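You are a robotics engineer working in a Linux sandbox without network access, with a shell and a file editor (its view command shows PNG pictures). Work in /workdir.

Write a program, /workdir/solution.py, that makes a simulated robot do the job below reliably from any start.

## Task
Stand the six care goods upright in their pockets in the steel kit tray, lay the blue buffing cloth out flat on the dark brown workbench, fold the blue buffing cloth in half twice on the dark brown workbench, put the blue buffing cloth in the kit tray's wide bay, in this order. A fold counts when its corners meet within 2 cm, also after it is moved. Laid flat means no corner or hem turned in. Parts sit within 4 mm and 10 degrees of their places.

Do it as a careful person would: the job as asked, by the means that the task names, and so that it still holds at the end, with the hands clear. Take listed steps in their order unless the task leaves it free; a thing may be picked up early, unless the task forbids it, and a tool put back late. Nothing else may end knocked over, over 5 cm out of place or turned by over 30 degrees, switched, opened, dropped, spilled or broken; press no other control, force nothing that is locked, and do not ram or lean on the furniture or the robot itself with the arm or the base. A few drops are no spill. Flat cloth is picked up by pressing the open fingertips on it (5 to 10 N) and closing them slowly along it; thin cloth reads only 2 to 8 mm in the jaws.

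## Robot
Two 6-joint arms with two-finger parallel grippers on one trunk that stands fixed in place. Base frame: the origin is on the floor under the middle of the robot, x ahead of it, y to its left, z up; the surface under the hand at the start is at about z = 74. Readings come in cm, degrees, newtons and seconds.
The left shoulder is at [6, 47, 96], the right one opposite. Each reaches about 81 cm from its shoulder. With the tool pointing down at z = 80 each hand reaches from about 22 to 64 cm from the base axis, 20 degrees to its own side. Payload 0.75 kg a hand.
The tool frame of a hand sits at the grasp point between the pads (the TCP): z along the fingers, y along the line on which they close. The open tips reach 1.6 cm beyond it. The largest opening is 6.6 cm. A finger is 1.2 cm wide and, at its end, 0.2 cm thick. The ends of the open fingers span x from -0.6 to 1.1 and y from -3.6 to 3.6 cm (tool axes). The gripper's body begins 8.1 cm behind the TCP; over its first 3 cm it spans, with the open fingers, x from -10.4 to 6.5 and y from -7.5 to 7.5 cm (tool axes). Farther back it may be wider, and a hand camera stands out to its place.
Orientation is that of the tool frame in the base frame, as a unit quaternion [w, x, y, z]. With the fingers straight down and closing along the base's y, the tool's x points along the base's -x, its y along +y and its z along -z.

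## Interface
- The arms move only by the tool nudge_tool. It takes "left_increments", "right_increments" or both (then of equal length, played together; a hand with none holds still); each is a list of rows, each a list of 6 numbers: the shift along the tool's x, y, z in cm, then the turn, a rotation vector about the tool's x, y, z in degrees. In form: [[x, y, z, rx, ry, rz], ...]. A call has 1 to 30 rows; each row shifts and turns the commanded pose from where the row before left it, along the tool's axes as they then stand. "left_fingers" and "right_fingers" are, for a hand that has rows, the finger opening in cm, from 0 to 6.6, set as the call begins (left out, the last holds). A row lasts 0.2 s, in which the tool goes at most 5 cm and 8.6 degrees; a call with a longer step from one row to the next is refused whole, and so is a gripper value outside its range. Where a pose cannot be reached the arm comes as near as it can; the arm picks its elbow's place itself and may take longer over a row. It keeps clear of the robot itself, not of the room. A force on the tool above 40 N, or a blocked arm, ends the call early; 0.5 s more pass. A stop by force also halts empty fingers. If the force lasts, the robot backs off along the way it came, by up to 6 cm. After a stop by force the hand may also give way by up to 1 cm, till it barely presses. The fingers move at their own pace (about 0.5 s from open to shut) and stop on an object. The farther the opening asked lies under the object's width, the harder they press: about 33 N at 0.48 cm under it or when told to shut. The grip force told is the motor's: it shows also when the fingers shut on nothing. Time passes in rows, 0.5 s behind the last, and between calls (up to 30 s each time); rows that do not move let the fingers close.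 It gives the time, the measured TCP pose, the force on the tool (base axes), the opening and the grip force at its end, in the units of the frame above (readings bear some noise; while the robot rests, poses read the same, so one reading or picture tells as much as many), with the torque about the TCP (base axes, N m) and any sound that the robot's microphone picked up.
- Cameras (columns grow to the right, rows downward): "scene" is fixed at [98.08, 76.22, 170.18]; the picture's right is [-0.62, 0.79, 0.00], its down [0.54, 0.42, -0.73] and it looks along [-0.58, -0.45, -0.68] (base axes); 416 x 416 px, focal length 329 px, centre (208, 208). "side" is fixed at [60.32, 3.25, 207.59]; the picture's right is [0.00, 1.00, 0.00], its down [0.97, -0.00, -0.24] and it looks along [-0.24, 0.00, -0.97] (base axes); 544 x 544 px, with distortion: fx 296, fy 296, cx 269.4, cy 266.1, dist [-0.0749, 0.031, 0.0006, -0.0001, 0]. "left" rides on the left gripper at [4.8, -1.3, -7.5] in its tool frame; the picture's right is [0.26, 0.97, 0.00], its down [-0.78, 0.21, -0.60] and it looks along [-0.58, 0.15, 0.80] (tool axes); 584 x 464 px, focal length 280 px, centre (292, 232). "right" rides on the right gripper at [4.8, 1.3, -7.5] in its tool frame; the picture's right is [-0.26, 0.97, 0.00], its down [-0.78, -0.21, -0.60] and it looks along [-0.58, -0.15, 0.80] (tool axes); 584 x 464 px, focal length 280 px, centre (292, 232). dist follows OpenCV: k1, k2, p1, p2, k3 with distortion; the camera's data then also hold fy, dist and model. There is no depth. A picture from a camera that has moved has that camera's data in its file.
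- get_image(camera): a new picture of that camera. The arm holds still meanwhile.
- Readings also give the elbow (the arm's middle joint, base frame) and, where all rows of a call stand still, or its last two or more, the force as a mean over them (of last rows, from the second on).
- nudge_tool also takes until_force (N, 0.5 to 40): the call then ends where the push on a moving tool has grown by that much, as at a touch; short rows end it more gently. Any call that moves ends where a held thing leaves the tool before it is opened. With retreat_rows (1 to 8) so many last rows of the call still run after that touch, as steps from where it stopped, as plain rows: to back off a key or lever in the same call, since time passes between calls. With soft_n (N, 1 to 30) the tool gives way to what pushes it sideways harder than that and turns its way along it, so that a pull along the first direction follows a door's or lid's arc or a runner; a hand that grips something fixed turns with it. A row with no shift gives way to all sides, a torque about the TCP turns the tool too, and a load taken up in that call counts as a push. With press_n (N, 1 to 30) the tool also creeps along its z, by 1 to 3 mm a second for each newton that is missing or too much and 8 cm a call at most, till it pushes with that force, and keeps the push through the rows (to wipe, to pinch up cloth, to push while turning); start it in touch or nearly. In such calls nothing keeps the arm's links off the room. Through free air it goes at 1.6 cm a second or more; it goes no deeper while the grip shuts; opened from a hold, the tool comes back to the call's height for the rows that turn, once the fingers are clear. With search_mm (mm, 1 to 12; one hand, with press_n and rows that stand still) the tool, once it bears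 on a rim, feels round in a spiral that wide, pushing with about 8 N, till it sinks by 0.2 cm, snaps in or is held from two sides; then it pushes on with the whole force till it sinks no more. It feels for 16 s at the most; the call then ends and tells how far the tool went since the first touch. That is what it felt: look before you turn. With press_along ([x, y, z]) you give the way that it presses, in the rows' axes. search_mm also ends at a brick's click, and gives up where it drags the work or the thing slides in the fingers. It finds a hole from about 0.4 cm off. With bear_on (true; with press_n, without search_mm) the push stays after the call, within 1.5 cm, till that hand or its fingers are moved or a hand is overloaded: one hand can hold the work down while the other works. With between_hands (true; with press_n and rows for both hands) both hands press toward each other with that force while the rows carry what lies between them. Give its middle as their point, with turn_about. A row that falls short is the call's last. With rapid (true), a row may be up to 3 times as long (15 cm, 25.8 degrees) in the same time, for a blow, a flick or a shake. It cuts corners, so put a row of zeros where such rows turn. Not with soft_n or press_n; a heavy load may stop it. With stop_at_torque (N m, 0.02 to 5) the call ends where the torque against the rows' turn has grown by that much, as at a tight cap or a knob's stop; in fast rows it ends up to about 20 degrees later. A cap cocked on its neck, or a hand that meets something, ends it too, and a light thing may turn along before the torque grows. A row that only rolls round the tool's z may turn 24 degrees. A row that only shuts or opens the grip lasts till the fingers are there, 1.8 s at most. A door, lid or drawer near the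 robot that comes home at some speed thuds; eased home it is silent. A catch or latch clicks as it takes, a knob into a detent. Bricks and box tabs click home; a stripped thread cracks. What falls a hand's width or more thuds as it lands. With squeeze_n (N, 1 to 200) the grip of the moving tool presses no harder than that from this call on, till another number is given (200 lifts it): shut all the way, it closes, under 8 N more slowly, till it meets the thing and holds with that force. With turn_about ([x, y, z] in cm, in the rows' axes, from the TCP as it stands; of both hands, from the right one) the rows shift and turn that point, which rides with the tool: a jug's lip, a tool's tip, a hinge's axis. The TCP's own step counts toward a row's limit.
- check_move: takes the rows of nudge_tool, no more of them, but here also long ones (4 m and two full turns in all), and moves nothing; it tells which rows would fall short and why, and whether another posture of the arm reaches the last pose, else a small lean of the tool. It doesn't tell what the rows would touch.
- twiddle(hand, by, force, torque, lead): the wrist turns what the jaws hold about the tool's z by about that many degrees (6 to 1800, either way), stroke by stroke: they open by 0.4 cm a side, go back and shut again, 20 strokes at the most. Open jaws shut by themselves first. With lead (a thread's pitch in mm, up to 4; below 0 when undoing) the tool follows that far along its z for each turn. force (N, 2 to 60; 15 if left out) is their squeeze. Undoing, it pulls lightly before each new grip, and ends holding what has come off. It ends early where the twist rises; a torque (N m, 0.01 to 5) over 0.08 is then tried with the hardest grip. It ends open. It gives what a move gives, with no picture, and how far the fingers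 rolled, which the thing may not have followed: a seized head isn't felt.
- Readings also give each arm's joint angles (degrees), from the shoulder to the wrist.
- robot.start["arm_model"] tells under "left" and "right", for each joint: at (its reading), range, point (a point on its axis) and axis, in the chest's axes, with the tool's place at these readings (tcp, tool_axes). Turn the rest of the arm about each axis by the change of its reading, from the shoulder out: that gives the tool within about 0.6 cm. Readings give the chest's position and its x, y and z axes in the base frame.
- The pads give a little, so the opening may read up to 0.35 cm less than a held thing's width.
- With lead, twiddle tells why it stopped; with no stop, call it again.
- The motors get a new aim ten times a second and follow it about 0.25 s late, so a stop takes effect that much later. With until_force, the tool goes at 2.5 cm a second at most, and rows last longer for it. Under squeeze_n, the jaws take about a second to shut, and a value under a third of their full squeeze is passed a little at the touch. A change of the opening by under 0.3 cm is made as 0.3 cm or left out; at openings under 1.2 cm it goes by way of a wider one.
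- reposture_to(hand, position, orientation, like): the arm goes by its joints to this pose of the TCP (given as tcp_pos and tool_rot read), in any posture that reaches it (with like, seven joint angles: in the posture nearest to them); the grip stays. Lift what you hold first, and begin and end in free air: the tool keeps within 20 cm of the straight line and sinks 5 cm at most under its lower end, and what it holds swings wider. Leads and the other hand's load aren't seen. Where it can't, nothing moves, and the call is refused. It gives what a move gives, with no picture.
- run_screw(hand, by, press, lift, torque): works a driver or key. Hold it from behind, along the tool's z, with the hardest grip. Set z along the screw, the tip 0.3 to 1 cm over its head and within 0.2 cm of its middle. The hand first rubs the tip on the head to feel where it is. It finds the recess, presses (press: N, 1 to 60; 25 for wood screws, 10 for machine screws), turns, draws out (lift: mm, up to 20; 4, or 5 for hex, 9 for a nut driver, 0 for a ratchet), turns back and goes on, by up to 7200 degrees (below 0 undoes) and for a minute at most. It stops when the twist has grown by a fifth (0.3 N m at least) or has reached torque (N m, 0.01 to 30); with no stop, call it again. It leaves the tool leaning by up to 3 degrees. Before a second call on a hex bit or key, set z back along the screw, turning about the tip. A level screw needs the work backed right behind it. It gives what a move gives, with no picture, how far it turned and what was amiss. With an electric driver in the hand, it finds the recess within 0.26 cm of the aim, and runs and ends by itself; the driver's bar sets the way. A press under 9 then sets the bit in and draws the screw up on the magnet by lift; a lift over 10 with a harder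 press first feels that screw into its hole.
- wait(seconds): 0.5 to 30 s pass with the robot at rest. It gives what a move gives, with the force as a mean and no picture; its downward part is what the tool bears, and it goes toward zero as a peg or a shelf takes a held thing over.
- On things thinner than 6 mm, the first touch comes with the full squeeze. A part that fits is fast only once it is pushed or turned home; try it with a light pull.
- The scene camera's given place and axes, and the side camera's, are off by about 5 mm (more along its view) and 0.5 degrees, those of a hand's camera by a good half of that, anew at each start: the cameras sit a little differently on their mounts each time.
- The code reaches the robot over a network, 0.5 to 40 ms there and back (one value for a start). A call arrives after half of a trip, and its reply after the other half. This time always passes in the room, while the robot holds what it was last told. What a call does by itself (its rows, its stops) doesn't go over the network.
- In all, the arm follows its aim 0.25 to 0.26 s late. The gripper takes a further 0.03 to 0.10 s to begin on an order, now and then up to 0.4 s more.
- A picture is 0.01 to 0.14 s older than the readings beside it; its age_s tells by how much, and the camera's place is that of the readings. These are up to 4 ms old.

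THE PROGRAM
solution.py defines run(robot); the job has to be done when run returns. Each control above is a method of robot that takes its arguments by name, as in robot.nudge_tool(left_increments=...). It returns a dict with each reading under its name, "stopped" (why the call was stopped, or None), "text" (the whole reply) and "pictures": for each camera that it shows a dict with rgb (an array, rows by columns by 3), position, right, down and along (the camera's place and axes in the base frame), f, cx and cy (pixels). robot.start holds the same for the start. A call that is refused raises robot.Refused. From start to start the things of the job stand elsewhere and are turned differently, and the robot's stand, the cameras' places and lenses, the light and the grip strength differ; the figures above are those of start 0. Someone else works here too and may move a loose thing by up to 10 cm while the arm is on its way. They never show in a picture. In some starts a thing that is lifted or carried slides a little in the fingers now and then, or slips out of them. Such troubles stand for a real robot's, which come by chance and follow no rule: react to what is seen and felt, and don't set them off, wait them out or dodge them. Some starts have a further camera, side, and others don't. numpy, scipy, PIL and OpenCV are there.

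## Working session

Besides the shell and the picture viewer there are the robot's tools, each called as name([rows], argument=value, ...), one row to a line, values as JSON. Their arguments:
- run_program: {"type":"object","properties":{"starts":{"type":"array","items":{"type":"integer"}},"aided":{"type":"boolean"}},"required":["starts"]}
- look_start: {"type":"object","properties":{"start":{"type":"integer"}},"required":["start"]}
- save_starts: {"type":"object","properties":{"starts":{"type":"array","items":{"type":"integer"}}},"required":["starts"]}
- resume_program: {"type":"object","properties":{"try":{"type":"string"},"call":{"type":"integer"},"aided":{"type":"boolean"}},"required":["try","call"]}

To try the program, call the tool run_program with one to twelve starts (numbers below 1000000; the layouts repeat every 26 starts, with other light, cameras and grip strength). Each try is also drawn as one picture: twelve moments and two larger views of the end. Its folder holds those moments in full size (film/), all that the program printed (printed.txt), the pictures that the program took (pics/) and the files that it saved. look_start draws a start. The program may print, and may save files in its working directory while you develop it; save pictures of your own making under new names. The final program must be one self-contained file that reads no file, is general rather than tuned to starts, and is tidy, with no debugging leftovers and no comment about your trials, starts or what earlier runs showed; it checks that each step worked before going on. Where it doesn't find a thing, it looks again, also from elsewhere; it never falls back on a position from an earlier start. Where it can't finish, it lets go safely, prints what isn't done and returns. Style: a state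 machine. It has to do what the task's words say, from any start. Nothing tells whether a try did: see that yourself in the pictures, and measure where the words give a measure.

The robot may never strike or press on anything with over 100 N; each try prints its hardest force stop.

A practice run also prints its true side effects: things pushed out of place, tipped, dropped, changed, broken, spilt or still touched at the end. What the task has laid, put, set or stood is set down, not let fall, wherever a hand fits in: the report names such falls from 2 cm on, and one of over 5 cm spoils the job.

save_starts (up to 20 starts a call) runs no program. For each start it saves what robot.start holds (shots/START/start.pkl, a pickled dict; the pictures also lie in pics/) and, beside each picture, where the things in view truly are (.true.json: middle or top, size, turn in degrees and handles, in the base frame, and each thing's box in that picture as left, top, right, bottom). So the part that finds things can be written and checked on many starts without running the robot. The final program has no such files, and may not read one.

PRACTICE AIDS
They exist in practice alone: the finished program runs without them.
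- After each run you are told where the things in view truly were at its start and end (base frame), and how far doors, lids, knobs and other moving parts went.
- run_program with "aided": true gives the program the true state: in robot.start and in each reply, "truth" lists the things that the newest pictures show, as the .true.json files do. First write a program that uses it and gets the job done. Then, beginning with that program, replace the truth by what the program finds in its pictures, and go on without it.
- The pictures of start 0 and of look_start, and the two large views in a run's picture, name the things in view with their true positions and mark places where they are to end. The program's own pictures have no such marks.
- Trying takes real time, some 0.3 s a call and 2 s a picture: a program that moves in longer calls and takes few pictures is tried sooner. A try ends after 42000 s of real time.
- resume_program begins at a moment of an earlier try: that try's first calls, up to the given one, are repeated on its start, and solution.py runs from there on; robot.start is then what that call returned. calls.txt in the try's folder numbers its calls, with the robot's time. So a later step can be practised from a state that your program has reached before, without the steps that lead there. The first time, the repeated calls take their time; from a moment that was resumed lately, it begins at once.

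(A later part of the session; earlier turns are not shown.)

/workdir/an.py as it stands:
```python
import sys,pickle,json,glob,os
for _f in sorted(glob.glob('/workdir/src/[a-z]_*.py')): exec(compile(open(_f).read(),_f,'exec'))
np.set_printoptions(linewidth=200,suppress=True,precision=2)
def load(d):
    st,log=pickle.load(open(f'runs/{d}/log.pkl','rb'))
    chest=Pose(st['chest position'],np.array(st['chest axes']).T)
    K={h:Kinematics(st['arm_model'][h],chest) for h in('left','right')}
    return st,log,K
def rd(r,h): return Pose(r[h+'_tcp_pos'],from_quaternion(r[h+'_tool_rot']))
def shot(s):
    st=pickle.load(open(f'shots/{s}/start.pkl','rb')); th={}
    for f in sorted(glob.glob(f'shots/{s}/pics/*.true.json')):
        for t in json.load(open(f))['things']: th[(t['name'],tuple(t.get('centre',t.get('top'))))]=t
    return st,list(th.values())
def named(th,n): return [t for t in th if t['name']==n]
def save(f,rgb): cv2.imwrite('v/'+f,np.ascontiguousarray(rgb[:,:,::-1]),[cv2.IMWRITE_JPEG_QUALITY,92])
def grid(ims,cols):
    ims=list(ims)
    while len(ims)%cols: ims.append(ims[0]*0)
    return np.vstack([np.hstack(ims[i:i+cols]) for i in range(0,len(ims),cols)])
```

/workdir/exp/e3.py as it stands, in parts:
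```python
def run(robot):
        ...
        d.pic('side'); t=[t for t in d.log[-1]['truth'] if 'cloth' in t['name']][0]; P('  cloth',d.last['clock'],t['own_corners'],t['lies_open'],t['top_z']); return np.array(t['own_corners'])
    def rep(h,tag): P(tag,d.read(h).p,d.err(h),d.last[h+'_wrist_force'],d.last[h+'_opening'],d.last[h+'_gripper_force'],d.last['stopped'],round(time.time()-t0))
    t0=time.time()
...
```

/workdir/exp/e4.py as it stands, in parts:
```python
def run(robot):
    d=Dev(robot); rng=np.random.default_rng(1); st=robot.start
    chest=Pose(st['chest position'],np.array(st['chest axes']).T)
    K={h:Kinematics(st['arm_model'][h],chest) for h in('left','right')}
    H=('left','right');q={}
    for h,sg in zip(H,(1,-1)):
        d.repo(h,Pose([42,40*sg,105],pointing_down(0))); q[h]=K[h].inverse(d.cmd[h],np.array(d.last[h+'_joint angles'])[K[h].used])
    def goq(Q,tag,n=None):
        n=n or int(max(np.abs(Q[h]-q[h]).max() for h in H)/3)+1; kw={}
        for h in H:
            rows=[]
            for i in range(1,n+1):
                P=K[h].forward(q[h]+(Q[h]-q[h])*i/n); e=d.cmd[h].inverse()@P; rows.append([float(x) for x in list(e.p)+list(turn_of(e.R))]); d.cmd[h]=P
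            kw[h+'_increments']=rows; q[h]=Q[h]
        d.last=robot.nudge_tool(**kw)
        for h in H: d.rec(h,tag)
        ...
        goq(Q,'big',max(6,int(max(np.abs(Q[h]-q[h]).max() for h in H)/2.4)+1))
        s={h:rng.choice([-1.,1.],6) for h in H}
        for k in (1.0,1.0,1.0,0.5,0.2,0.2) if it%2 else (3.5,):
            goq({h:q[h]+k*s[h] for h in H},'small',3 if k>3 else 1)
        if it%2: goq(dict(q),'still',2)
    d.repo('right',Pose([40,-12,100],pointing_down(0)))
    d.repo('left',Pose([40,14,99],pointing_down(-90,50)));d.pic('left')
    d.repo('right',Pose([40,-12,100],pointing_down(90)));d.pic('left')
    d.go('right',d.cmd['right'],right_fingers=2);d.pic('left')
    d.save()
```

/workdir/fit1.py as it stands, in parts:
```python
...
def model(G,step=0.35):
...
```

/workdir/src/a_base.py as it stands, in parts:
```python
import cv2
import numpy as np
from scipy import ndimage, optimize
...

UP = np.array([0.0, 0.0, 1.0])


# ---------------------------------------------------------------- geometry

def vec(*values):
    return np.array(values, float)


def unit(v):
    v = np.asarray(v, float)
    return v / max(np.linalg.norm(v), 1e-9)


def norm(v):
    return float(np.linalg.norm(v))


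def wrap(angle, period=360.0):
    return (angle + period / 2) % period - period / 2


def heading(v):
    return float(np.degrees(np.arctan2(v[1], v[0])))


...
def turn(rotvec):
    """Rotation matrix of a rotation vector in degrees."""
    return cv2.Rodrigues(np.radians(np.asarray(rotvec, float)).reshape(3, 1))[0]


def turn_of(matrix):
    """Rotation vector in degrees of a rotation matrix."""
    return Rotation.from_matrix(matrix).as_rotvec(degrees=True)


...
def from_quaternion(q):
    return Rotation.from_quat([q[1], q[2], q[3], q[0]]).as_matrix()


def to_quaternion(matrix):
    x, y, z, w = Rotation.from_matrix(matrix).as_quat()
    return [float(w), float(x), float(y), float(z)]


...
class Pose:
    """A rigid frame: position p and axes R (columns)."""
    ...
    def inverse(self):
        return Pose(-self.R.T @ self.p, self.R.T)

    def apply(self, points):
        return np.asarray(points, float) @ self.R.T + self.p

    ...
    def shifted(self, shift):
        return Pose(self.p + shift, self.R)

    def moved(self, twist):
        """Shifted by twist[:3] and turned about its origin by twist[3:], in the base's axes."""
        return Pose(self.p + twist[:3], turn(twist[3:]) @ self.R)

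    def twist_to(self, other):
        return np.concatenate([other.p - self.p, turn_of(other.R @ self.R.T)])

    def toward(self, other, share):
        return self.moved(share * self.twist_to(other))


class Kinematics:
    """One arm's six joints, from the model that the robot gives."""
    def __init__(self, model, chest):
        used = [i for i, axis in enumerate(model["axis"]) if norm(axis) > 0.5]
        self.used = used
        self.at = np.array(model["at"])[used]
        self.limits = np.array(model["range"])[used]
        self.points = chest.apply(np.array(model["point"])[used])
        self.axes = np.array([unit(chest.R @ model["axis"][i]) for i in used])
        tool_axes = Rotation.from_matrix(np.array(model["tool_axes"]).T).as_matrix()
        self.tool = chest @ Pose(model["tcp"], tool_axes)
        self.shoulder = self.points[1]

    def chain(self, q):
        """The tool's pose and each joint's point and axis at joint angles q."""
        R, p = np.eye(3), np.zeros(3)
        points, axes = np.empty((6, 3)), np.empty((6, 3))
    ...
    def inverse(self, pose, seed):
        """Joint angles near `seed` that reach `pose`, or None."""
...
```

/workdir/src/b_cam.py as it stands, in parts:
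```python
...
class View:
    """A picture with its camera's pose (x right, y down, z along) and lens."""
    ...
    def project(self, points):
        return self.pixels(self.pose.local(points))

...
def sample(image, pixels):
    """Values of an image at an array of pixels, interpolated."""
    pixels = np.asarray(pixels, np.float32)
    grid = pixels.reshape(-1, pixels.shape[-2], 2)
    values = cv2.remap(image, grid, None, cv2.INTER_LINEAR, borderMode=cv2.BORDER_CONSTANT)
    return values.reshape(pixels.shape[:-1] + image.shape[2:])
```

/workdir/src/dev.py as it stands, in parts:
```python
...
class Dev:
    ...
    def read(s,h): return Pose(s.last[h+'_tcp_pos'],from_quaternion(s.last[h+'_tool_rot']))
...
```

View /workdir/v/a.jpg

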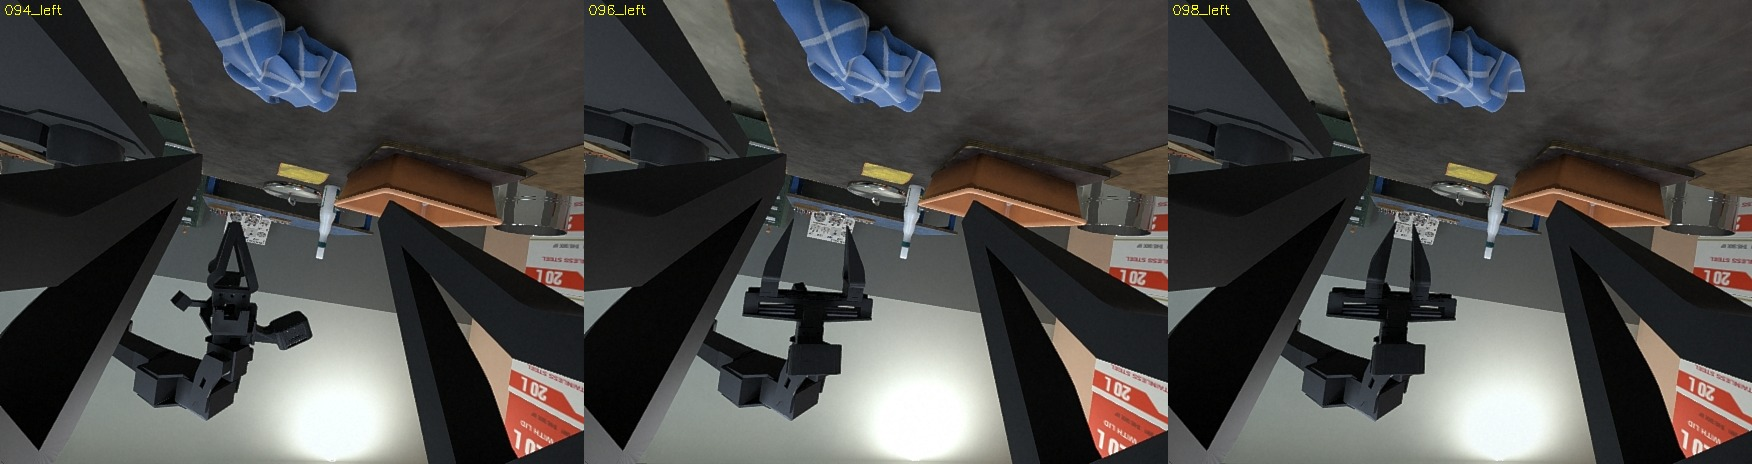

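```bash
cd /workdir; cat > t.py <<'E'
from an import *
ims=[];data=[]
for d in('004_start0','004_start3','004_start11'):
    st,log,K=load(d);pics=[e for e in log if e['kind']=='pic']
    M=[rd(e['r'],'left').inverse()@View(e['pic']).pose for e in pics];M=Pose(np.mean([m.p for m in M],0),Rotation.from_matrix([m.R for m in M]).mean().as_matrix())
    I=np.max([e['pic']['rgb'].mean(2) for e in pics[:8]],0);v=View(pics[0]['pic']);v.pose=M;print(M.p,M.R.T)
    data.append((v,np.log(np.percentile([e['pic']['rgb'].mean(2) for e in pics],85,axis=0)+8).astype(np.float32)))
    ims.append(np.dstack([np.clip(I*2,0,255).astype(np.uint8)]*3))
G=dict(x0=.6,x1=-.6,z=1.6,t0=.2,k0=.2,k1=.2,t=.33)
def segs(G,sg):
    y=3.3
    A=vec(G['x0'],sg*y,G['z']);B=vec(G['x1'],sg*y,G['z']);C=vec(G['x0'],sg*(y+G['t0']),G['z'])
    return [(A,B),(B,B+3*vec(-G['k1'],0,-1)),(C,C+2.5*vec(G['k0'],sg*G['t'],-1))]
free=['x0','x1','k0','k1','t','t0']
def pts(G):
    P=[];T=[]
    for sg in(-1,1):
        for a,b in segs(G,sg):
            n=8 if norm(b-a)<2 else 16
            for s in np.linspace(.15,.85,n):P.append(a+(b-a)*s);T.append(unit(b-a))
    return np.array(P),np.array(T)
prior=[vec(.01,.02,.4,0,0,0),vec(-.07,-.02,.3,0,0,0),vec(.29,-.21,-.6,0,0,0)]
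x=np.r_[[G[k] for k in free],np.concatenate(prior)]
base=[d[0].pose for d in data]
for w in(14,10,6,3,3):
    obs=[]
    for i,(v,L) in enumerate(data):
        v.pose=base[i].moved(x[6+6*i:12+6*i]);P,T=pts({**G,**dict(zip(free,x))});px=v.project(P);t=v.project(P+.05*T)-px;t/=np.linalg.norm(t,axis=1)[:,None];n=np.c_[-t[:,1],t[:,0]]
        s=np.arange(-w,w+.01,.25);I=np.exp(sample(cv2.GaussianBlur(L,(0,0),.7),px[:,None]+s[None,:,None]*n[:,None]));g=abs(I[:,4:]-I[:,:-4]);obs.append((px+s[2:-2][g.argmax(1)][:,None]*n,n))
    def f(x):
        r=[];P,T=pts({**G,**dict(zip(free,x))})
        for i,(v,L) in enumerate(data):
            v.pose=base[i].moved(x[6+6*i:12+6*i]);r+=[((v.project(P)-obs[i][0])*obs[i][1]).sum(1)/.5,(x[6+6*i:12+6*i]-prior[i])/vec(.1,.1,.2,.3,.3,.3)]
        return np.r_[np.concatenate(r),(x[:6]-[G[k] for k in free])/vec(.1,.1,.1,.1,.3,.1),(x[0]+x[1])/.01]
    r=optimize.least_squares(f,x,loss='cauchy');x=r.x
print(dict(zip(free,x.round(3))),x[6:].reshape(3,6),np.median(abs(r.fun))*.5)
for (v,L),im in zip(data,ims):
    for p in v.project(pts({**G,**dict(zip(free,x))})[0]): cv2.circle(im,tuple(np.round(p).astype(int)),1,(255,0,0),-1)
save('a.jpg',np.hstack(ims))
E
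python3 t.py
```

```text
[ 4.83 -1.27 -7.43] [[ 0.26  0.97 -0.  ]
 [-0.78  0.21 -0.6 ]
 [-0.58  0.15  0.8 ]]
[ 4.82 -1.27 -7.43] [[ 0.25  0.97  0.  ]
 [-0.78  0.2  -0.6 ]
 [-0.58  0.15  0.8 ]]
[ 4.83 -1.28 -7.43] [[ 0.26  0.97 -0.  ]
 [-0.78  0.21 -0.6 ]
 [-0.58  0.15  0.8 ]]
{'x0': np.float64(0.541), 'x1': np.float64(-0.54), 'k0': np.float64(0.254), 'k1': np.float64(0.163), 't': np.float64(0.263), 't0': np.float64(-0.085)} [[-0.37  0.28  0.37  1.35  0.01  0.15]
 [-0.43  0.27  0.18  1.36 -0.38  0.46]
 [-0.1   0.12 -0.63  1.13  0.01  0.39]] 0.21725322735212152
```

View /workdir/v/a.jpg

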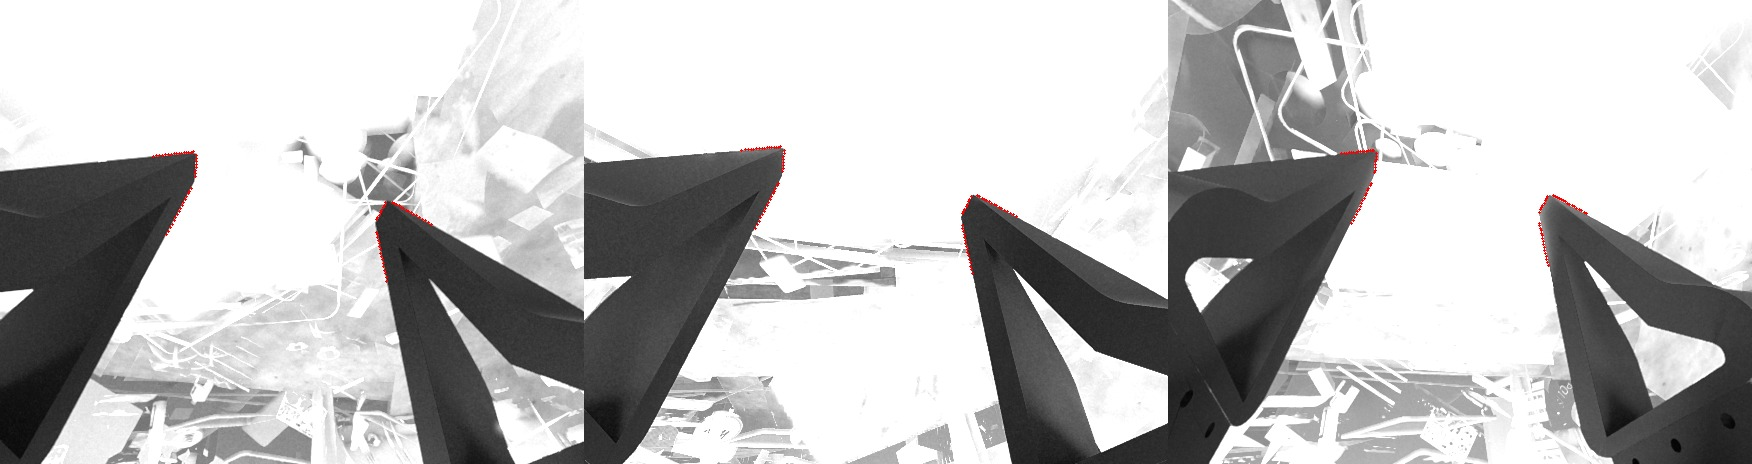

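```bash
cd /workdir; python3 - <<'E'
s=open('t.py').read()
s=s.replace("G=dict(x0=.6,x1=-.6,z=1.6,t0=.2,k0=.2,k1=.2,t=.33)","G=dict(x0=.7,x1=-.4,z=1.6,t0=.1,k0=.2,k1=.2,t=.33,y=3.3,s=0.,z1=1.6)")
s=s.replace("    y=3.3\n","    y=G['y']\n").replace("B=vec(G['x1'],sg*y,G['z'])","B=vec(G['x1'],sg*y,G['z1'])").replace("B+3*vec(-G['k1'],0,-1)","B+4.5*vec(-G['k1'],sg*G['s'],-1)").replace("C+2.5*","C+3.5*")
s=s.replace("free=['x0','x1','k0','k1','t','t0']","free=['x0','x1','k0','k1','t','t0','y','s','z','z1']").replace("6+6*i:12+6*i","10+6*i:16+6*i").replace("(x[:6]-[G[k] for k in free])/vec(.1,.1,.1,.1,.3,.1),(x[0]+x[1])/.01]","(x[:10]-[G[k] for k in free])/vec(.5,.5,.3,.3,.3,.3,.3,.2,.5,.5)]").replace("x[6:].reshape","x[10:].reshape").replace("vec(.1,.1,.2,.3,.3,.3)]","vec(.05,.05,.15,.3,.3,.3)]").replace("loss='cauchy'","loss='soft_l1'")
s=s.replace("dict(zip(free,x.round(3)))","dict(zip(free,x.round(3).tolist()))").replace("print(M.p,M.R.T)","")
open('t.py','w').write(s)
E
python3 t.py; python3 - <<'E'
from an import *
for h in('left','right'):
    M=[]
    for s in range(40):
        st,_=shot(s);M.append(rd(st,h).inverse()@View(st['pictures'][h]).pose)
    np.set_printoptions(precision=3)
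    print(h,np.mean([m.p for m in M],0),np.std([m.p for m in M],0),Rotation.from_matrix([m.R for m in M]).mean().as_matrix().T.ravel(),{st['pictures'][h]['f'] for st in [shot(s)[0] for s in range(10)]})
E
```

```text
left [ 4.822 -1.279 -7.429] [0.017 0.015 0.016] [ 0.256  0.967  0.    -0.775  0.206 -0.597 -0.577  0.153  0.802] {280.1}
right [ 4.816  1.267 -7.576] [0.067 0.073 0.024] [-0.256  0.967 -0.    -0.776 -0.206 -0.597 -0.577 -0.153  0.802] {280.1}Traceback (most recent call last):
  File "/workdir/t.py", line 35, in <module>
    r=optimize.least_squares(f,x,loss='soft_l1');x=r.x
    return func(*args, **kwargs)
    result = trf(vector_fun.fun, vector_fun.jac, x0, f0, J0, lb, ub, ftol, xtol,
                 gtol, max_nfev, x_scale, loss_function, tr_solver,
                 tr_options.copy(), verbose, callback=callback_wrapped)
    return trf_no_bounds(
        fun, jac, x0, f0, J0, ftol, xtol, gtol, max_nfev, x_scale,
        loss_function, tr_solver, tr_options, verbose, callback=callback)
    f_new = fun(x_new)
    self._update_fun()
    ~~~~~~~~~~~~~~~~^^
    self.f = self.fun_wrapped(xp_copy(self.x))
             ~~~~~~~~~~~~~~~~^^^^^^^^^^^^^^^^^
    return np.atleast_1d(self.fun(x))
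                         ~~~~~~~~^^^
    return self.f(x, *self.args, **self.kwargs)
           ~~~~~~^^^^^^^^^^^^^^^^^^^^^^^^^^^^^^
  File "/workdir/t.py", line 33, in f
    v.pose=base[i].moved(x[10+6*i:16+6*i]);r+=[((v.project(P)-obs[i][0])*obs[i][1]).sum(1)/.5,(x[10+6*i:16+6*i]-prior[i])/vec(.05,.05,.15,.3,.3,.3)]
                                                 ~~~~~~~~~~~~^~~~~~~~~~
ValueError: operands could not be broadcast together with shapes (96,2) (80,2) 
```

```bash
cd /workdir; sed -i 's/for a,b in segs(G,sg):/for (a,b),n in zip(segs(G,sg),(8,16,16)):/; /n=8 if norm/d' t.py; sed -i 's/vec(.5,.5,.3,.3,.3,.3,.3,.2,.5,.5)/vec(.3,.3,.2,.2,.2,.1,.1,.1,.05,.05)/; s/for w in(14,10,6,3,3)/for w in(20,14,10,6,3,3)/' t.py; python3 t.py; python3 - <<'E'
from an import *
for h in('left','right'):
  for s in range(5):
    st,_=shot(s);print(h,(rd(st,h).inverse()@View(st['pictures'][h]).pose).p,end=' ')
  print()
st,log,K=load('006_start1')
for e in log:
    if e['kind']=='pic' and e['c']=='right': print((rd(e['r'],'right').inverse()@View(e['pic']).pose).p,end=' ')
E
```

```text
{'x0': 0.855, 'x1': -0.16, 'k0': 0.202, 'k1': 0.341, 't': 0.427, 't0': 0.153, 'y': 3.313, 's': 0.089, 'z': 1.604, 'z1': 1.607} [[ 0.01  0.03  0.39  0.04  0.07 -0.16]
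 [-0.06 -0.    0.2  -0.04 -0.34  0.09]
 [ 0.28 -0.18 -0.6  -0.3   0.06  0.02]] 0.19340199769697447
left [ 4.82 -1.3  -7.43] left [ 4.83 -1.29 -7.43] left [ 4.82 -1.29 -7.43] left [ 4.83 -1.3  -7.41] left [ 4.82 -1.28 -7.45] 
right [ 4.84  1.38 -7.57] right [ 4.81  1.21 -7.54] right [ 4.82  1.36 -7.58] right [ 4.82  1.15 -7.6 ] right [ 4.82  1.2  -7.54] 
[ 4.92  1.21 -7.56] [ 4.89  1.2  -7.55] [ 4.81  1.19 -7.56] [ 4.86  1.22 -7.56] [ 4.88  1.19 -7.59] [ 4.89  1.19 -7.58] [ 4.86  1.21 -7.54] [ 4.85  1.19 -7.56] [ 4.88  1.2  -7.55] [ 4.86  1.21 -7.57] [ 4.89  1.19 -7.54] 
```

```bash
cd /workdir
cat > src/b_cam.py <<'E'


# ---------------------------------------------------------------- pictures

class View:
    """A picture with its camera's pose (x right, y down, z along) and lens."""

    def __init__(self, picture):
        self.rgb = np.ascontiguousarray(picture["rgb"][:, :, :3], np.uint8)
        axes = np.column_stack([picture["right"], picture["down"], picture["along"]])
        self.pose = Pose(picture["position"], Rotation.from_matrix(axes).as_matrix())
        self.focal = vec(picture["f"], picture.get("fy", picture["f"]))
        self.centre = vec(picture["cx"], picture["cy"]) - 0.5
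        self.dist = np.array(picture["dist"], float) if "dist" in picture else None
        self.size = vec(self.rgb.shape[1], self.rgb.shape[0])
        self.hidden = np.zeros(self.rgb.shape[:2], np.uint8)
        self.shade = cv2.GaussianBlur(np.log(self.rgb.mean(2, dtype=np.float32) + 8), (0, 0), 0.7)

    def pixels(self, local):
        """Pixels of points given in the camera's frame."""
        flat = local[..., :2] / np.maximum(local[..., 2:], 0.2)
        if self.dist is not None:
            k1, k2, p1, p2, k3 = self.dist
            flat = np.clip(flat, -1.5, 1.5)
            x, y = flat[..., 0], flat[..., 1]
            r2 = x * x + y * y
            gain = 1 + r2 * (k1 + r2 * (k2 + r2 * k3))
            flat = np.stack([x * gain + 2 * p1 * x * y + p2 * (r2 + 2 * x * x),
                             y * gain + 2 * p2 * x * y + p1 * (r2 + 2 * y * y)], -1)
        return np.clip(flat * self.focal + self.centre, -2e4, 2e4)

    def project(self, points):
        return self.pixels(self.pose.local(points))

    def rays(self, pixels):
        flat = (np.asarray(pixels, float).reshape(-1, 2) - self.centre) / self.focal
        if self.dist is not None:
            flat = cv2.undistortPoints(flat[:, None], np.eye(3), self.dist)[:, 0]
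        return np.column_stack([flat, np.ones(len(flat))]) @ self.pose.R.T

    def on_level(self, pixels, z):
        """Where the pixels' rays meet the level plane at height z."""
        rays = self.rays(pixels)
        return self.pose.p + rays * ((z - self.pose.p[2]) / np.minimum(rays[:, 2], -1e-3))[:, None]

    def shows(self, pixels, margin=2):
        """Which pixels lie in the picture and behind nothing that is known to be in the way."""
        inside = ((pixels >= margin) & (pixels <= self.size - 1 - margin)).all(-1)
        index = np.clip(np.round(pixels), 0, self.size - 1).astype(int)
        return inside & (self.hidden[index[..., 1], index[..., 0]] == 0)

    def outline(self, points, grow=0):
        """Mask of the convex hull of the points."""
        mask = np.zeros(self.rgb.shape[:2], np.uint8)
        local = self.pose.local(points)
        if (local[:, 2] > 0.2).any():
            hull = cv2.convexHull(np.round(self.pixels(local)).astype(np.int32))
            cv2.fillConvexPoly(mask, hull, 1)
            if grow:
                cv2.polylines(mask, [hull], True, 1, 2 * grow)
        return mask

    def hide(self, points, grow=3):
        self.hidden |= self.outline(points, grow)

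    def normals(self, points, tangents, outward):
        """Pixels of edge points, and the edges' unit normals in the picture on the side of `outward`."""
        pixels = self.project(points)
        along = self.project(points + 0.05 * tangents) - pixels
        normals = np.column_stack([-along[:, 1], along[:, 0]])
        side = ((self.project(points + 0.05 * outward) - pixels) * normals).sum(1)
        return pixels, normals * (np.sign(side) / (np.linalg.norm(normals, axis=1) + 1e-9))[:, None]


class Chart:
    """A level raster in some frame: columns along its x, rows along its y."""

    def __init__(self, low, high, cell, frame=None):
        self.low, self.cell = np.array(low, float), cell
        self.frame = frame or Pose(np.zeros(3), np.eye(3))
        self.xy = np.stack(np.meshgrid(np.arange(low[0], high[0], cell), np.arange(low[1], high[1], cell)), -1)
        self.shape = self.xy.shape[:2]

    def points(self, z):
        return self.frame.apply(np.dstack([self.xy, np.full(self.shape, z)]))

    def cells(self, points):
        return (np.asarray(points, float)[..., :2] - self.low) / self.cell

    def places(self, cells):
        return self.low + np.asarray(cells, float) * self.cell

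    def polygon(self, points):
        mask = np.zeros(self.shape, np.uint8)
        return cv2.fillPoly(mask, [np.round(self.cells(points) * 16).astype(np.int32)], 1, shift=4)


def sample(image, pixels):
    """Values of an image at an array of pixels, interpolated."""
    pixels = np.asarray(pixels, np.float32)
    grid = pixels.reshape(-1, pixels.shape[-2], 2)
    values = cv2.remap(image, grid, None, cv2.INTER_LINEAR, borderMode=cv2.BORDER_CONSTANT)
    return values.reshape(pixels.shape[:-1] + image.shape[2:])


def profiles(image, pixels, normals, reach):
    """Values across edges at half-pixel steps, averaged a little along them."""
    steps = np.arange(-reach, reach + 0.01, 0.5)
    across = pixels[:, None] + steps[None, :, None] * normals[:, None]
    along = normals[:, None, ::-1] * vec(1, -1)
    return steps, sum(sample(image, across + k * along) for k in (-1, 0, 1)) / 3


def peaks(steps, strength, least, ample, weights=None):
    """For each row, the offset of its clearest peak near the middle, and whether it has one."""
    inner = strength[:, 1:-1]
    is_peak = (inner >= strength[:, :-2]) & (inner > strength[:, 2:]) & (inner > least)
    score = np.where(is_peak, np.minimum(inner, ample) * np.exp(-0.5 * (steps[1:-1] / steps[-1]) ** 2), 0)
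    around = np.clip(score.argmax(1)[:, None] + 1 + np.arange(-3, 4), 0, len(steps) - 1)
    share = np.take_along_axis(np.maximum(strength if weights is None else weights, 0), around, 1) ** 2
    return (share * steps[around]).sum(1) / (share.sum(1) + 1e-12), score.max(1) > 0


def robust_fit(misses, start, sureness, rounds=4):
    """Minimise misses(x), scaled to unit noise, under a prior of zero mean and information `sureness`.

    Returns x, the misses at x and the information that they carry."""
    x = np.array(start, float)
    for _ in range(rounds):
        miss = misses(x)
        slope = np.column_stack([(misses(x + step) - miss) / 0.01 for step in 0.01 * np.eye(len(x))])
        weighted = slope.T / (1 + miss ** 2)
        information = weighted @ slope
        x -= np.linalg.solve(information + sureness, weighted @ miss + sureness @ x)
    return x, misses(x), information


def spread(*deviations):
    """Information matrix of independent errors."""
    return np.diag(1.0 / np.array(deviations, float) ** 2)
E
cat > src/c_arm.py <<'E'


# ---------------------------------------------------------------- arms

class Trouble(Exception):
    """A step did not go as planned; the job looks again and decides anew."""


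class Slip(Trouble):
    """A call ended early: what was held left the hand, or the hand met something."""


def box_points(xs, ys, zs):
    return np.array([(x, y, z) for x in xs for y in ys for z in zs], float)


def finger_points(side, opening):
    """Corners of one finger in the tool frame."""
    sections = ((TIP, -0.25, 0.95, 0.0, 0.2), (-3.1, -1.85, 1.9, 0.3, 2.2), (-5.9, -2.8, 2.7, 0.3, 2.4))
    return np.vstack([box_points((x0, x1), (side * (opening / 2 + y0), side * (opening / 2 + y1)), (z,))
                      for z, x0, x1, y0, y1 in sections])


def finger_edges(opening):
    """Points on the fingertips' outline as the hand's camera sees it: points, tangents, outward directions."""
    rows = []
    for side in (-1, 1):
        y = opening / 2 + 0.013
        for start, along, length, outward in (
                (vec(0.855, side * y, TIP), vec(-1, 0, 0), 1.015, vec(0, -side, 0)),
                (vec(-0.16, side * y, TIP), vec(-0.341, side * 0.089, -1), 4.5, vec(0, -side, 0)),
                (vec(0.855, side * (y + 0.153), TIP), vec(0.202, side * 0.427, -1), 3.5, vec(1, 0, 0))):
            rows += [(start + along * length * share, unit(along), outward) for share in np.linspace(0.15, 0.85, 14)]
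    return [np.array(column) for column in zip(*rows)]


class Arm:
    """One arm: where it is read, where it truly is, and what to command to bring it somewhere.

    `errors` are the calibrated faults of the chain from the base to the camera: six joint offsets,
    the last link's shift and turn, and the base's shift and tilt."""

    ERROR_SPREAD = vec(1.2, 0.8, 0.5, 3, 3, 3, 0.3, 0.3, 0.4, 0.35, 0.35, 0.35, 0.9, 0.9, 0.4, 0.7, 0.7)
    JOINT_PLAY = vec(0.08, 0.08, 0.08, 0.2, 0.25, 0.3)

    def __init__(self, side, start):
        self.side = side
        self.sign = 1 if side == "left" else -1
        chest = Pose(start["chest position"], Rotation.from_matrix(np.array(start["chest axes"]).T).as_matrix())
        self.model = Kinematics(start["arm_model"][side], chest)
        self.shoulder = self.model.shoulder
        self.note(start)
        self.given_mount = self.read.inverse() @ View(start["pictures"][side]).pose
        self.mount = self.given_mount
        self.errors = np.zeros(len(self.ERROR_SPREAD))
        self.command, self.aim, self.goal = self.read, self.q.copy(), self.q.copy()
        self.drift = np.zeros(6)
        self.give = np.column_stack([(0, 0.16, 0.19, 0.5, 0.5, 0), (0.24, 0.55, 0.45, 0.17, 0.15, 0.23)])
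        self.give_doubt = [np.diag(vec(sag, 0.15) ** 2) for sag in (0.01, 0.04, 0.04, 0.3, 0.3, 0.01)]

    def note(self, reply):
        self.read = Pose(reply[self.side + "_tcp_pos"], from_quaternion(reply[self.side + "_tool_rot"]))
        joints = np.array(reply[self.side + "_joint angles"])[self.model.used]
        finer = self.model.inverse(self.read, joints)
        self.q = finer if finer is not None and np.abs(finer - joints).max() < 0.5 else joints
        self.force = np.array(reply[self.side + "_wrist_force"], float)
        self.opening = reply[self.side + "_opening"]
        self.grip = reply[self.side + "_gripper_force"]

    # true poses

    def base_fault(self, errors):
        tilt = turn([errors[15], errors[16], 0.0])
        return Pose(errors[12:15] + self.shoulder - tilt @ self.shoulder, tilt)

    def camera_at(self, q, errors=None):
        """The camera's true pose at joint readings q, and its twist for a unit of each error."""
        errors = self.errors if errors is None else errors
        tool, points, axes = self.model.chain(q + errors[:6])
        camera = tool @ self.given_mount.moved(errors[6:12])
        spin = lambda axes, about: np.vstack([np.radians(np.cross(axes, camera.p - about)).T, axes.T])
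        slide = lambda axes: np.vstack([axes.T, np.zeros((3, 3))])
        slope = np.hstack([spin(axes, points), slide(tool.R.T), spin(tool.R.T, camera.p),
                           slide(np.eye(3)), spin(np.eye(3)[:2], self.shoulder)])
        return self.base_fault(errors) @ camera, slope

    def last_link(self):
        return self.given_mount.moved(self.errors[6:12]) @ self.mount.inverse()

    def tool_at(self, q):
        return self.base_fault(self.errors) @ self.model.forward(q + self.errors[:6]) @ self.last_link()

    @property
    def tool(self):
        return self.tool_at(self.q)

    def joints_for(self, pose, seed=None):
        """Joint readings at which the tool truly stands at `pose`, or None if that is out of easy reach."""
        plain = self.base_fault(self.errors).inverse() @ pose @ self.last_link().inverse()
        q = self.model.solve(plain, (self.goal if seed is None else seed) + self.errors[:6])
        if q is None:
            return None
        q = q - self.errors[:6]
        low, high = self.model.limits.T
        easy = (q > low + 5).all() and (q < high - 5).all() and q[2] > 22 and q[4] > 8 and abs(q[3]) < 100
        return q if easy else None

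    # sag and friction

    def loads(self, q):
        """Rough gravity torque on each joint."""
        tool, points, axes = self.model.chain(q)
        masses = ((0.8, (points[1] + points[2]) / 2, 1), (0.6, (points[2] + points[4]) / 2, 2),
                  (0.9, points[4] + (tool.p - points[4]) * 0.42 - tool.R[:, 0], 5))
        torque = np.zeros(6)
        for mass, centre, last in masses:
            lever = np.cross(centre - points[:last + 1], UP)
            torque[:last + 1] -= 0.0981 * mass * (lever * axes[:last + 1]).sum(1)
        return torque

    def aim_for(self, q, drift):
        """Joint command that brings the joints to q, when they last moved the way of `drift` (-1 to 1)."""
        return q - self.give[:, 0] * self.loads(q) + self.give[:, 1] * drift

    def learn_give(self, moved):
        """Refine sag and friction from where the joints came to rest in free air."""
        loads = self.loads(self.q)
        for i in np.flatnonzero(moved & (np.abs(self.drift) > 0.95)):
            feature = vec(loads[i], -self.drift[i])
            doubt = self.give_doubt[i]
            gain = doubt @ feature / (feature @ doubt @ feature + 0.25 ** 2)
            self.give[i] += gain * np.clip(self.q[i] - self.aim[i] - self.give[i] @ feature, -0.8, 0.8)
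            self.give_doubt[i] = doubt - np.outer(gain, feature @ doubt)

    def row_to(self, aim):
        """The row that takes the command to the joint aim."""
        pose = self.model.forward(aim)
        step = self.command.inverse() @ pose
        self.command, self.aim = pose, aim
        return [float(v) for v in (*step.p, *turn_of(step.R))]

    def rows_along(self, joints):
        rows = []
        for q in joints:
            self.drift = np.clip(self.drift + (q - self.goal) / 0.15, -1, 1)
            self.goal = q
            rows.append(self.row_to(self.aim_for(q, self.drift)))
        return rows

    def line(self, poses, step, count=None, seed=None):
        """Joints along straight lines from the present goal through the poses, or None."""
        q = self.goal if seed is None else seed
        here, joints = self.tool_at(q), []
        for pose in poses:
            pieces = count or self.pieces(here, pose, step)
            for share in np.arange(1, pieces + 1) / pieces:
                q, before = self.joints_for(here.toward(pose, share), q), q
                if q is None or np.abs(q - before).max() > 40:
                    return None
                joints.append(q)
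            here = pose
        return joints

    @staticmethod
    def pieces(here, there, step):
        twist = here.twist_to(there)
        return max(1, int(np.ceil(max(norm(twist[:3]) / step, norm(twist[3:]) / min(7.0, 3.5 * step)))))

    def sweep(self, q, seed=None):
        """Joints along a straight line in joint space, in steps that a row allows."""
        start = self.goal if seed is None else seed
        probes = [self.model.forward(start + (q - start) * share) for share in np.linspace(0, 1, 7)]
        count = 6 * max(norm(a.twist_to(b)[:3]) / 3.8 for a, b in zip(probes, probes[1:]))
        count = int(np.ceil(max(count, 6 * max(norm(a.twist_to(b)[3:]) / 7 for a, b in zip(probes, probes[1:])), 1)))
        return [start + (q - start) * share for share in np.arange(1, count + 1) / count]


class Body:
    """The robot: moves of one or both arms, grips and pictures."""

    def __init__(self, robot):
        self.robot = robot
        self.left, self.right = Arm("left", robot.start), Arm("right", robot.start)
        self.arms = (self.left, self.right)
        self.fixed_cameras = [name for name in ("side", "scene") if name in robot.start["pictures"]]

    def other(self, arm):
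        return self.right if arm is self.left else self.left

    def note(self, reply):
        for arm in self.arms:
            arm.note(reply)

    def synchronise(self, arm, lift=0.0):
        """Make the command a known pose again, close to where the arm stands."""
        for rise in (lift, lift + 1.5, lift + 4.0):
            q = arm.model.inverse(arm.read.shifted(rise * UP), arm.q)
            if q is None:
                continue
            aim = arm.aim_for(q, np.zeros(6))
            pose = arm.model.forward(aim)
            like = np.insert(aim, 2, 0.0).tolist()
            try:
                self.note(self.robot.reposture_to(hand=arm.side, position=pose.p.tolist(),
                                                  orientation=to_quaternion(pose.R), like=like))
            except self.robot.Refused:
                continue
            arm.command, arm.aim, arm.goal, arm.drift = pose, aim, q, np.zeros(6)
            return
        arm.goal, arm.drift = arm.q.copy(), np.zeros(6)
        arm.aim = arm.aim_for(arm.q, arm.drift)
        arm.command = arm.model.forward(arm.aim)

    def send(self, rows, fingers=None, **options):
        """Play rows, given for each arm, together; raises Slip if a call ends early."""
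        length = max(len(own) for own in rows.values())
        for first in range(0, length, 30):
            call = dict(options)
            for arm, own in rows.items():
                call[arm.side + "_increments"] = (own + [[0.0] * 6] * (length - len(own)))[first:first + 30]
                if fingers is not None:
                    call[arm.side + "_fingers"] = float(fingers)
            try:
                reply = self.robot.nudge_tool(**call)
                self.note(reply)
                stopped = reply["stopped"]
            except self.robot.Refused as refusal:
                stopped = str(refusal)
            if stopped:
                for arm in rows:
                    self.synchronise(arm, 0.5)
                raise Slip(stopped)

    def follow(self, joints, fingers=None, free=True):
        """Take each arm along its list of joint readings."""
        before = {arm: arm.q for arm in joints}
        self.send({arm: arm.rows_along(path) for arm, path in joints.items()}, fingers)
        if free:
            for arm in joints:
                arm.learn_give(np.abs(arm.q - before[arm]) > 1.5)

    def move(self, arm, poses, step=3.0, fingers=None, free=True):
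        """Take the tool along straight lines through the poses."""
        joints = arm.line(poses, step)
        if joints is None:
            raise Trouble("the %s hand cannot go there" % arm.side)
        self.follow({arm: joints}, fingers, free)

    def move_both(self, poses, step=3.0, fingers=None, free=True):
        """Take several tools along straight lines through their poses, in step with each other."""
        joints = {arm: [arm.goal] for arm in poses}
        for stage in zip(*poses.values()):
            count = max(arm.pieces(arm.tool_at(joints[arm][-1]), pose, step) for arm, pose in zip(poses, stage))
            for arm, pose in zip(poses, stage):
                part = arm.line([pose], step, count, joints[arm][-1])
                if part is None:
                    raise Trouble("the %s hand cannot go there" % arm.side)
                joints[arm] += part
        self.follow({arm: path[1:] for arm, path in joints.items()}, fingers, free)

    def settle(self, arms, tolerance, tries=4):
        """Work against friction until each tool is within `tolerance` of its goal."""
        for _ in range(tries):
            rows = {}
            for arm in arms:
                miss = arm.goal - arm.q
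                if norm(arm.tool.apply([0, 0, 3]) - arm.tool_at(arm.goal).apply([0, 0, 3])) > tolerance:
                    turned = (np.abs(miss) > 0.12) & (miss * arm.drift < 0)
                    wanted = np.where(turned, np.sign(miss), arm.drift)
                    aim = arm.aim + np.clip(miss, -3, 3) * 0.9 + 0.6 * arm.give[:, 1] * (wanted - arm.drift)
                    arm.drift = wanted
                    rows[arm] = [arm.row_to(aim)]
            if not rows:
                return
            self.send(rows)

    def fingers(self, arms, opening, rows=1, **options):
        self.send({arm: [[0.0] * 6] * rows for arm in arms}, opening, **options)

    def wait(self, seconds):
        self.note(self.robot.wait(seconds=seconds))

    def picture(self, camera):
        return View(self.robot.get_image(camera=camera)["pictures"][camera])

    def look(self, arm):
        """A picture from a hand's camera at its calibrated pose, with the fingers masked."""
        view = self.picture(arm.side)
        view.q = arm.q.copy()
        view.pose = arm.camera_at(arm.q)[0]
        tool = arm.tool
        for side in (-1, 1):
            view.hide(tool.apply(finger_points(side, arm.opening)), 6)
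        return view


def fit_mount(arm, views):
    """The camera's true place on the gripper, from the open fingers' outline in several pictures."""
    view = copy.copy(views[0])
    brightest = np.percentile([v.shade for v in views], 80, axis=0).astype(np.float32)
    points, tangents, outward = finger_edges(OPEN)
    fault = np.zeros(6)
    for reach in (24, 14, 8, 4, 3):
        view.pose = arm.given_mount.moved(fault)
        pixels, normals = view.normals(points, tangents, outward)
        steps, values = profiles(brightest, pixels, normals, reach + 1)
        offsets, found = peaks(steps[1:-1], values[:, 2:] - values[:, :-2], 0.05, 0.4, np.diff(np.exp(values))[:, 1:])
        edges = pixels + offsets[:, None] * normals

        def misses(x):
            seen = view.pixels(arm.given_mount.moved(x).local(points))
            return ((seen - edges) * normals).sum(1)[found] / (reach / 4)

        fault = robust_fit(misses, fault, spread(0.3, 0.3, 0.4, 0.3, 0.3, 0.3))[0]
    return arm.given_mount.moved(fault)
E
python3 - <<'E'
s=open('src/a_base.py').read()
s=s.replace("import cv2\n","import copy\n\nimport cv2\n").replace("UP = np.array([0.0, 0.0, 1.0])\n","UP = np.array([0.0, 0.0, 1.0])\nBENCH = 74.0\nTIP = 1.6\nOPEN = 6.6\n")
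s=s.replace('''        self.shoulder = self.points[1]
''','''        self.shoulder = self.points[1]
        wrist = self.points[4] + self.axes[4] * ((self.points[5] - self.points[4]) @ self.axes[4])
        self.wrist = self.tool.local(wrist)
        self.upper, self.fore = self.points[2] - self.shoulder, wrist - self.points[2]
''')
s+='''
    def solve(self, pose, seed):
        """Joint angles for `pose` with the elbow up and the wrist bent down, the roll nearest to the seed's."""
        reach = pose.apply(self.wrist) - self.shoulder
        upper, fore = norm(self.upper), norm(self.fore)
        if not 12 < norm(reach) < upper + fore - 0.05:
            return None
        climb = lambda v: np.degrees(np.arctan2(v[2], v[:2] @ unit(self.fore[:2])))
        rise = np.degrees(np.arctan2(reach[2], norm(reach[:2])))
        at_shoulder = np.degrees(np.arccos((upper ** 2 + reach @ reach - fore ** 2) / (2 * upper * norm(reach))))
        bend = np.degrees(np.arccos((reach @ reach - upper ** 2 - fore ** 2) / (2 * upper * fore)))
        q = self.at + vec(wrap(heading(reach) - heading(self.fore)) * np.sign(self.axes[0][2]),
                          climb(self.upper) - rise - at_shoulder,
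                          bend - climb(self.upper) + climb(self.fore), 0, 0, 0)
        q[3] = 0.0
        _, _, axes = self.chain(q)
        forward = axes[3] * np.sign(axes[3] @ reach)
        under = np.cross(axes[2], forward)
        fingers = pose.R[:, 2]
        q[3] = np.degrees(np.arctan2(fingers @ np.cross(axes[3], under), fingers @ under))
        q[4] = np.degrees(np.arccos(np.clip(fingers @ forward, -1, 1)))
        tool, _, axes = self.chain(q)
        q[5] = seed[5] + wrap(q[5] + turn_of(pose.R @ tool.R.T) @ axes[5] - seed[5])
        return self.inverse(pose, q)
'''
open('src/a_base.py','w').write(s)
E
cat > t.py <<'E'
from an import *
import time
st,_=shot(0);rng=np.random.default_rng(0)
for h in('left','right'):
    a=Arm(h,st);bad=0;t=time.time()
    for i in range(300):
        q=vec(rng.uniform(-60,80),rng.uniform(-40,60),rng.uniform(25,150),rng.uniform(-80,80),rng.uniform(12,120),rng.uniform(-160,160))
        r=a.model.solve(a.model.forward(q),q*0)
        if r is None or np.abs(r-q).max()>0.05: bad+=1;print(q,r)
    print(h,bad,(time.time()-t)/300)
ims=[]
st,log,K=load('006_start1');a=Arm('right',st)
for e in [e for e in log if e['kind']=='pic' and e['c']=='right'][0:7:2]:
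    v=View(e['pic']);tool=rd(e['r'],'right')
    for s in(-1,1):v.hide(tool.apply(finger_points(s,e['r']['right_opening'])),6)
    im=np.clip(v.rgb*1.6,0,255).astype(np.uint8);cv2.drawContours(im,cv2.findContours(v.hidden,0,1)[0],-1,(255,0,0),1);ims.append(cv2.resize(im,None,fx=.7,fy=.7))
save('a.jpg',np.hstack(ims))
for d in('004_start0','004_start3','004_start11'):
    st,log,K=load(d);a=Arm('left',st);print(a.given_mount.twist_to(fit_mount(a,[View(e['pic']) for e in log if e['kind']=='pic'][:5])))
E
python3 t.py | tail -20
```

```text
left 10 0.0008340954780578613
[ -10.68  -21.57   30.65  -27.44   18.79 -103.71] [ 169.38  -20.12   30.66  165.77   37.27 -118.53]
[  0.7  -36.9   52.21  34.38  23.94 157.36] [ 180.63  -26.12   52.23 -164.96   62.34 -177.67]
[  2.55 -39.13  32.55  29.12  86.78  24.07] [ 182.54   -4.44   32.57 -149.71  105.54   34.76]
[ -4.93 -28.15  35.14  -4.83  26.68 -74.52] [175.05 -17.99  35.16 177.21  50.79 -77.06]
[-51.86 -35.8   35.83 -52.11  93.07  52.85] [128.14 -11.    35.82 124.13 107.83  32.47]
[-13.47 -39.62  67.64  53.64  20.66 133.39] [ 165.41  -38.65   67.66 -161.67   70.33  179.72]
[ 33.98 -35.1   47.46  19.96  57.63 -63.32] [ 213.94  -23.23   47.48 -163.19   92.49  -51.55]
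[ 30.29 -29.48  36.9  -56.55  73.59 -57.92] [210.28 -18.39  36.9  126.82  88.69 -79.31]
[ 22.71 -29.3   36.05 -29.88  21.6  -38.91] [202.72 -17.73  36.06 164.97  45.02 -56.27]
[-58.38 -30.63  43.69  77.14  84.08  44.83] [ 121.57  -23.97   43.7  -103.96   91.88   76.73]
[ 67.27 -27.    31.22  33.87  31.03 -64.74] [-112.78  -15.26   31.24 -157.58   48.97  -49.95]
[ 12.06 -27.88  40.64  11.28  90.91 -44.3 ] [ 191.98  -23.7    40.66 -166.87  119.98  -37.85]
[-46.62 -27.7   28.92  16.9   95.42  -3.25] [ 133.37  -12.28   28.94 -161.73  112.48    2.29]
[-14.04 -33.78  52.95  16.6   17.21 150.82] [ 165.82  -29.98   52.97 -174.23   58.81  163.85]
[  79.4   -25.88   31.29  -12.83   40.7  -107.1 ] [-100.62  -16.45   31.31  170.44   60.6  -112.16]
right 15 0.0008196226755777994
[ 0.01  0.06  0.42  0.04  0.15 -0.06]
[-0.1   0.03  0.2  -0.   -0.09  0.12]
[ 0.27 -0.18 -0.62 -0.14  0.07  0.03]
```

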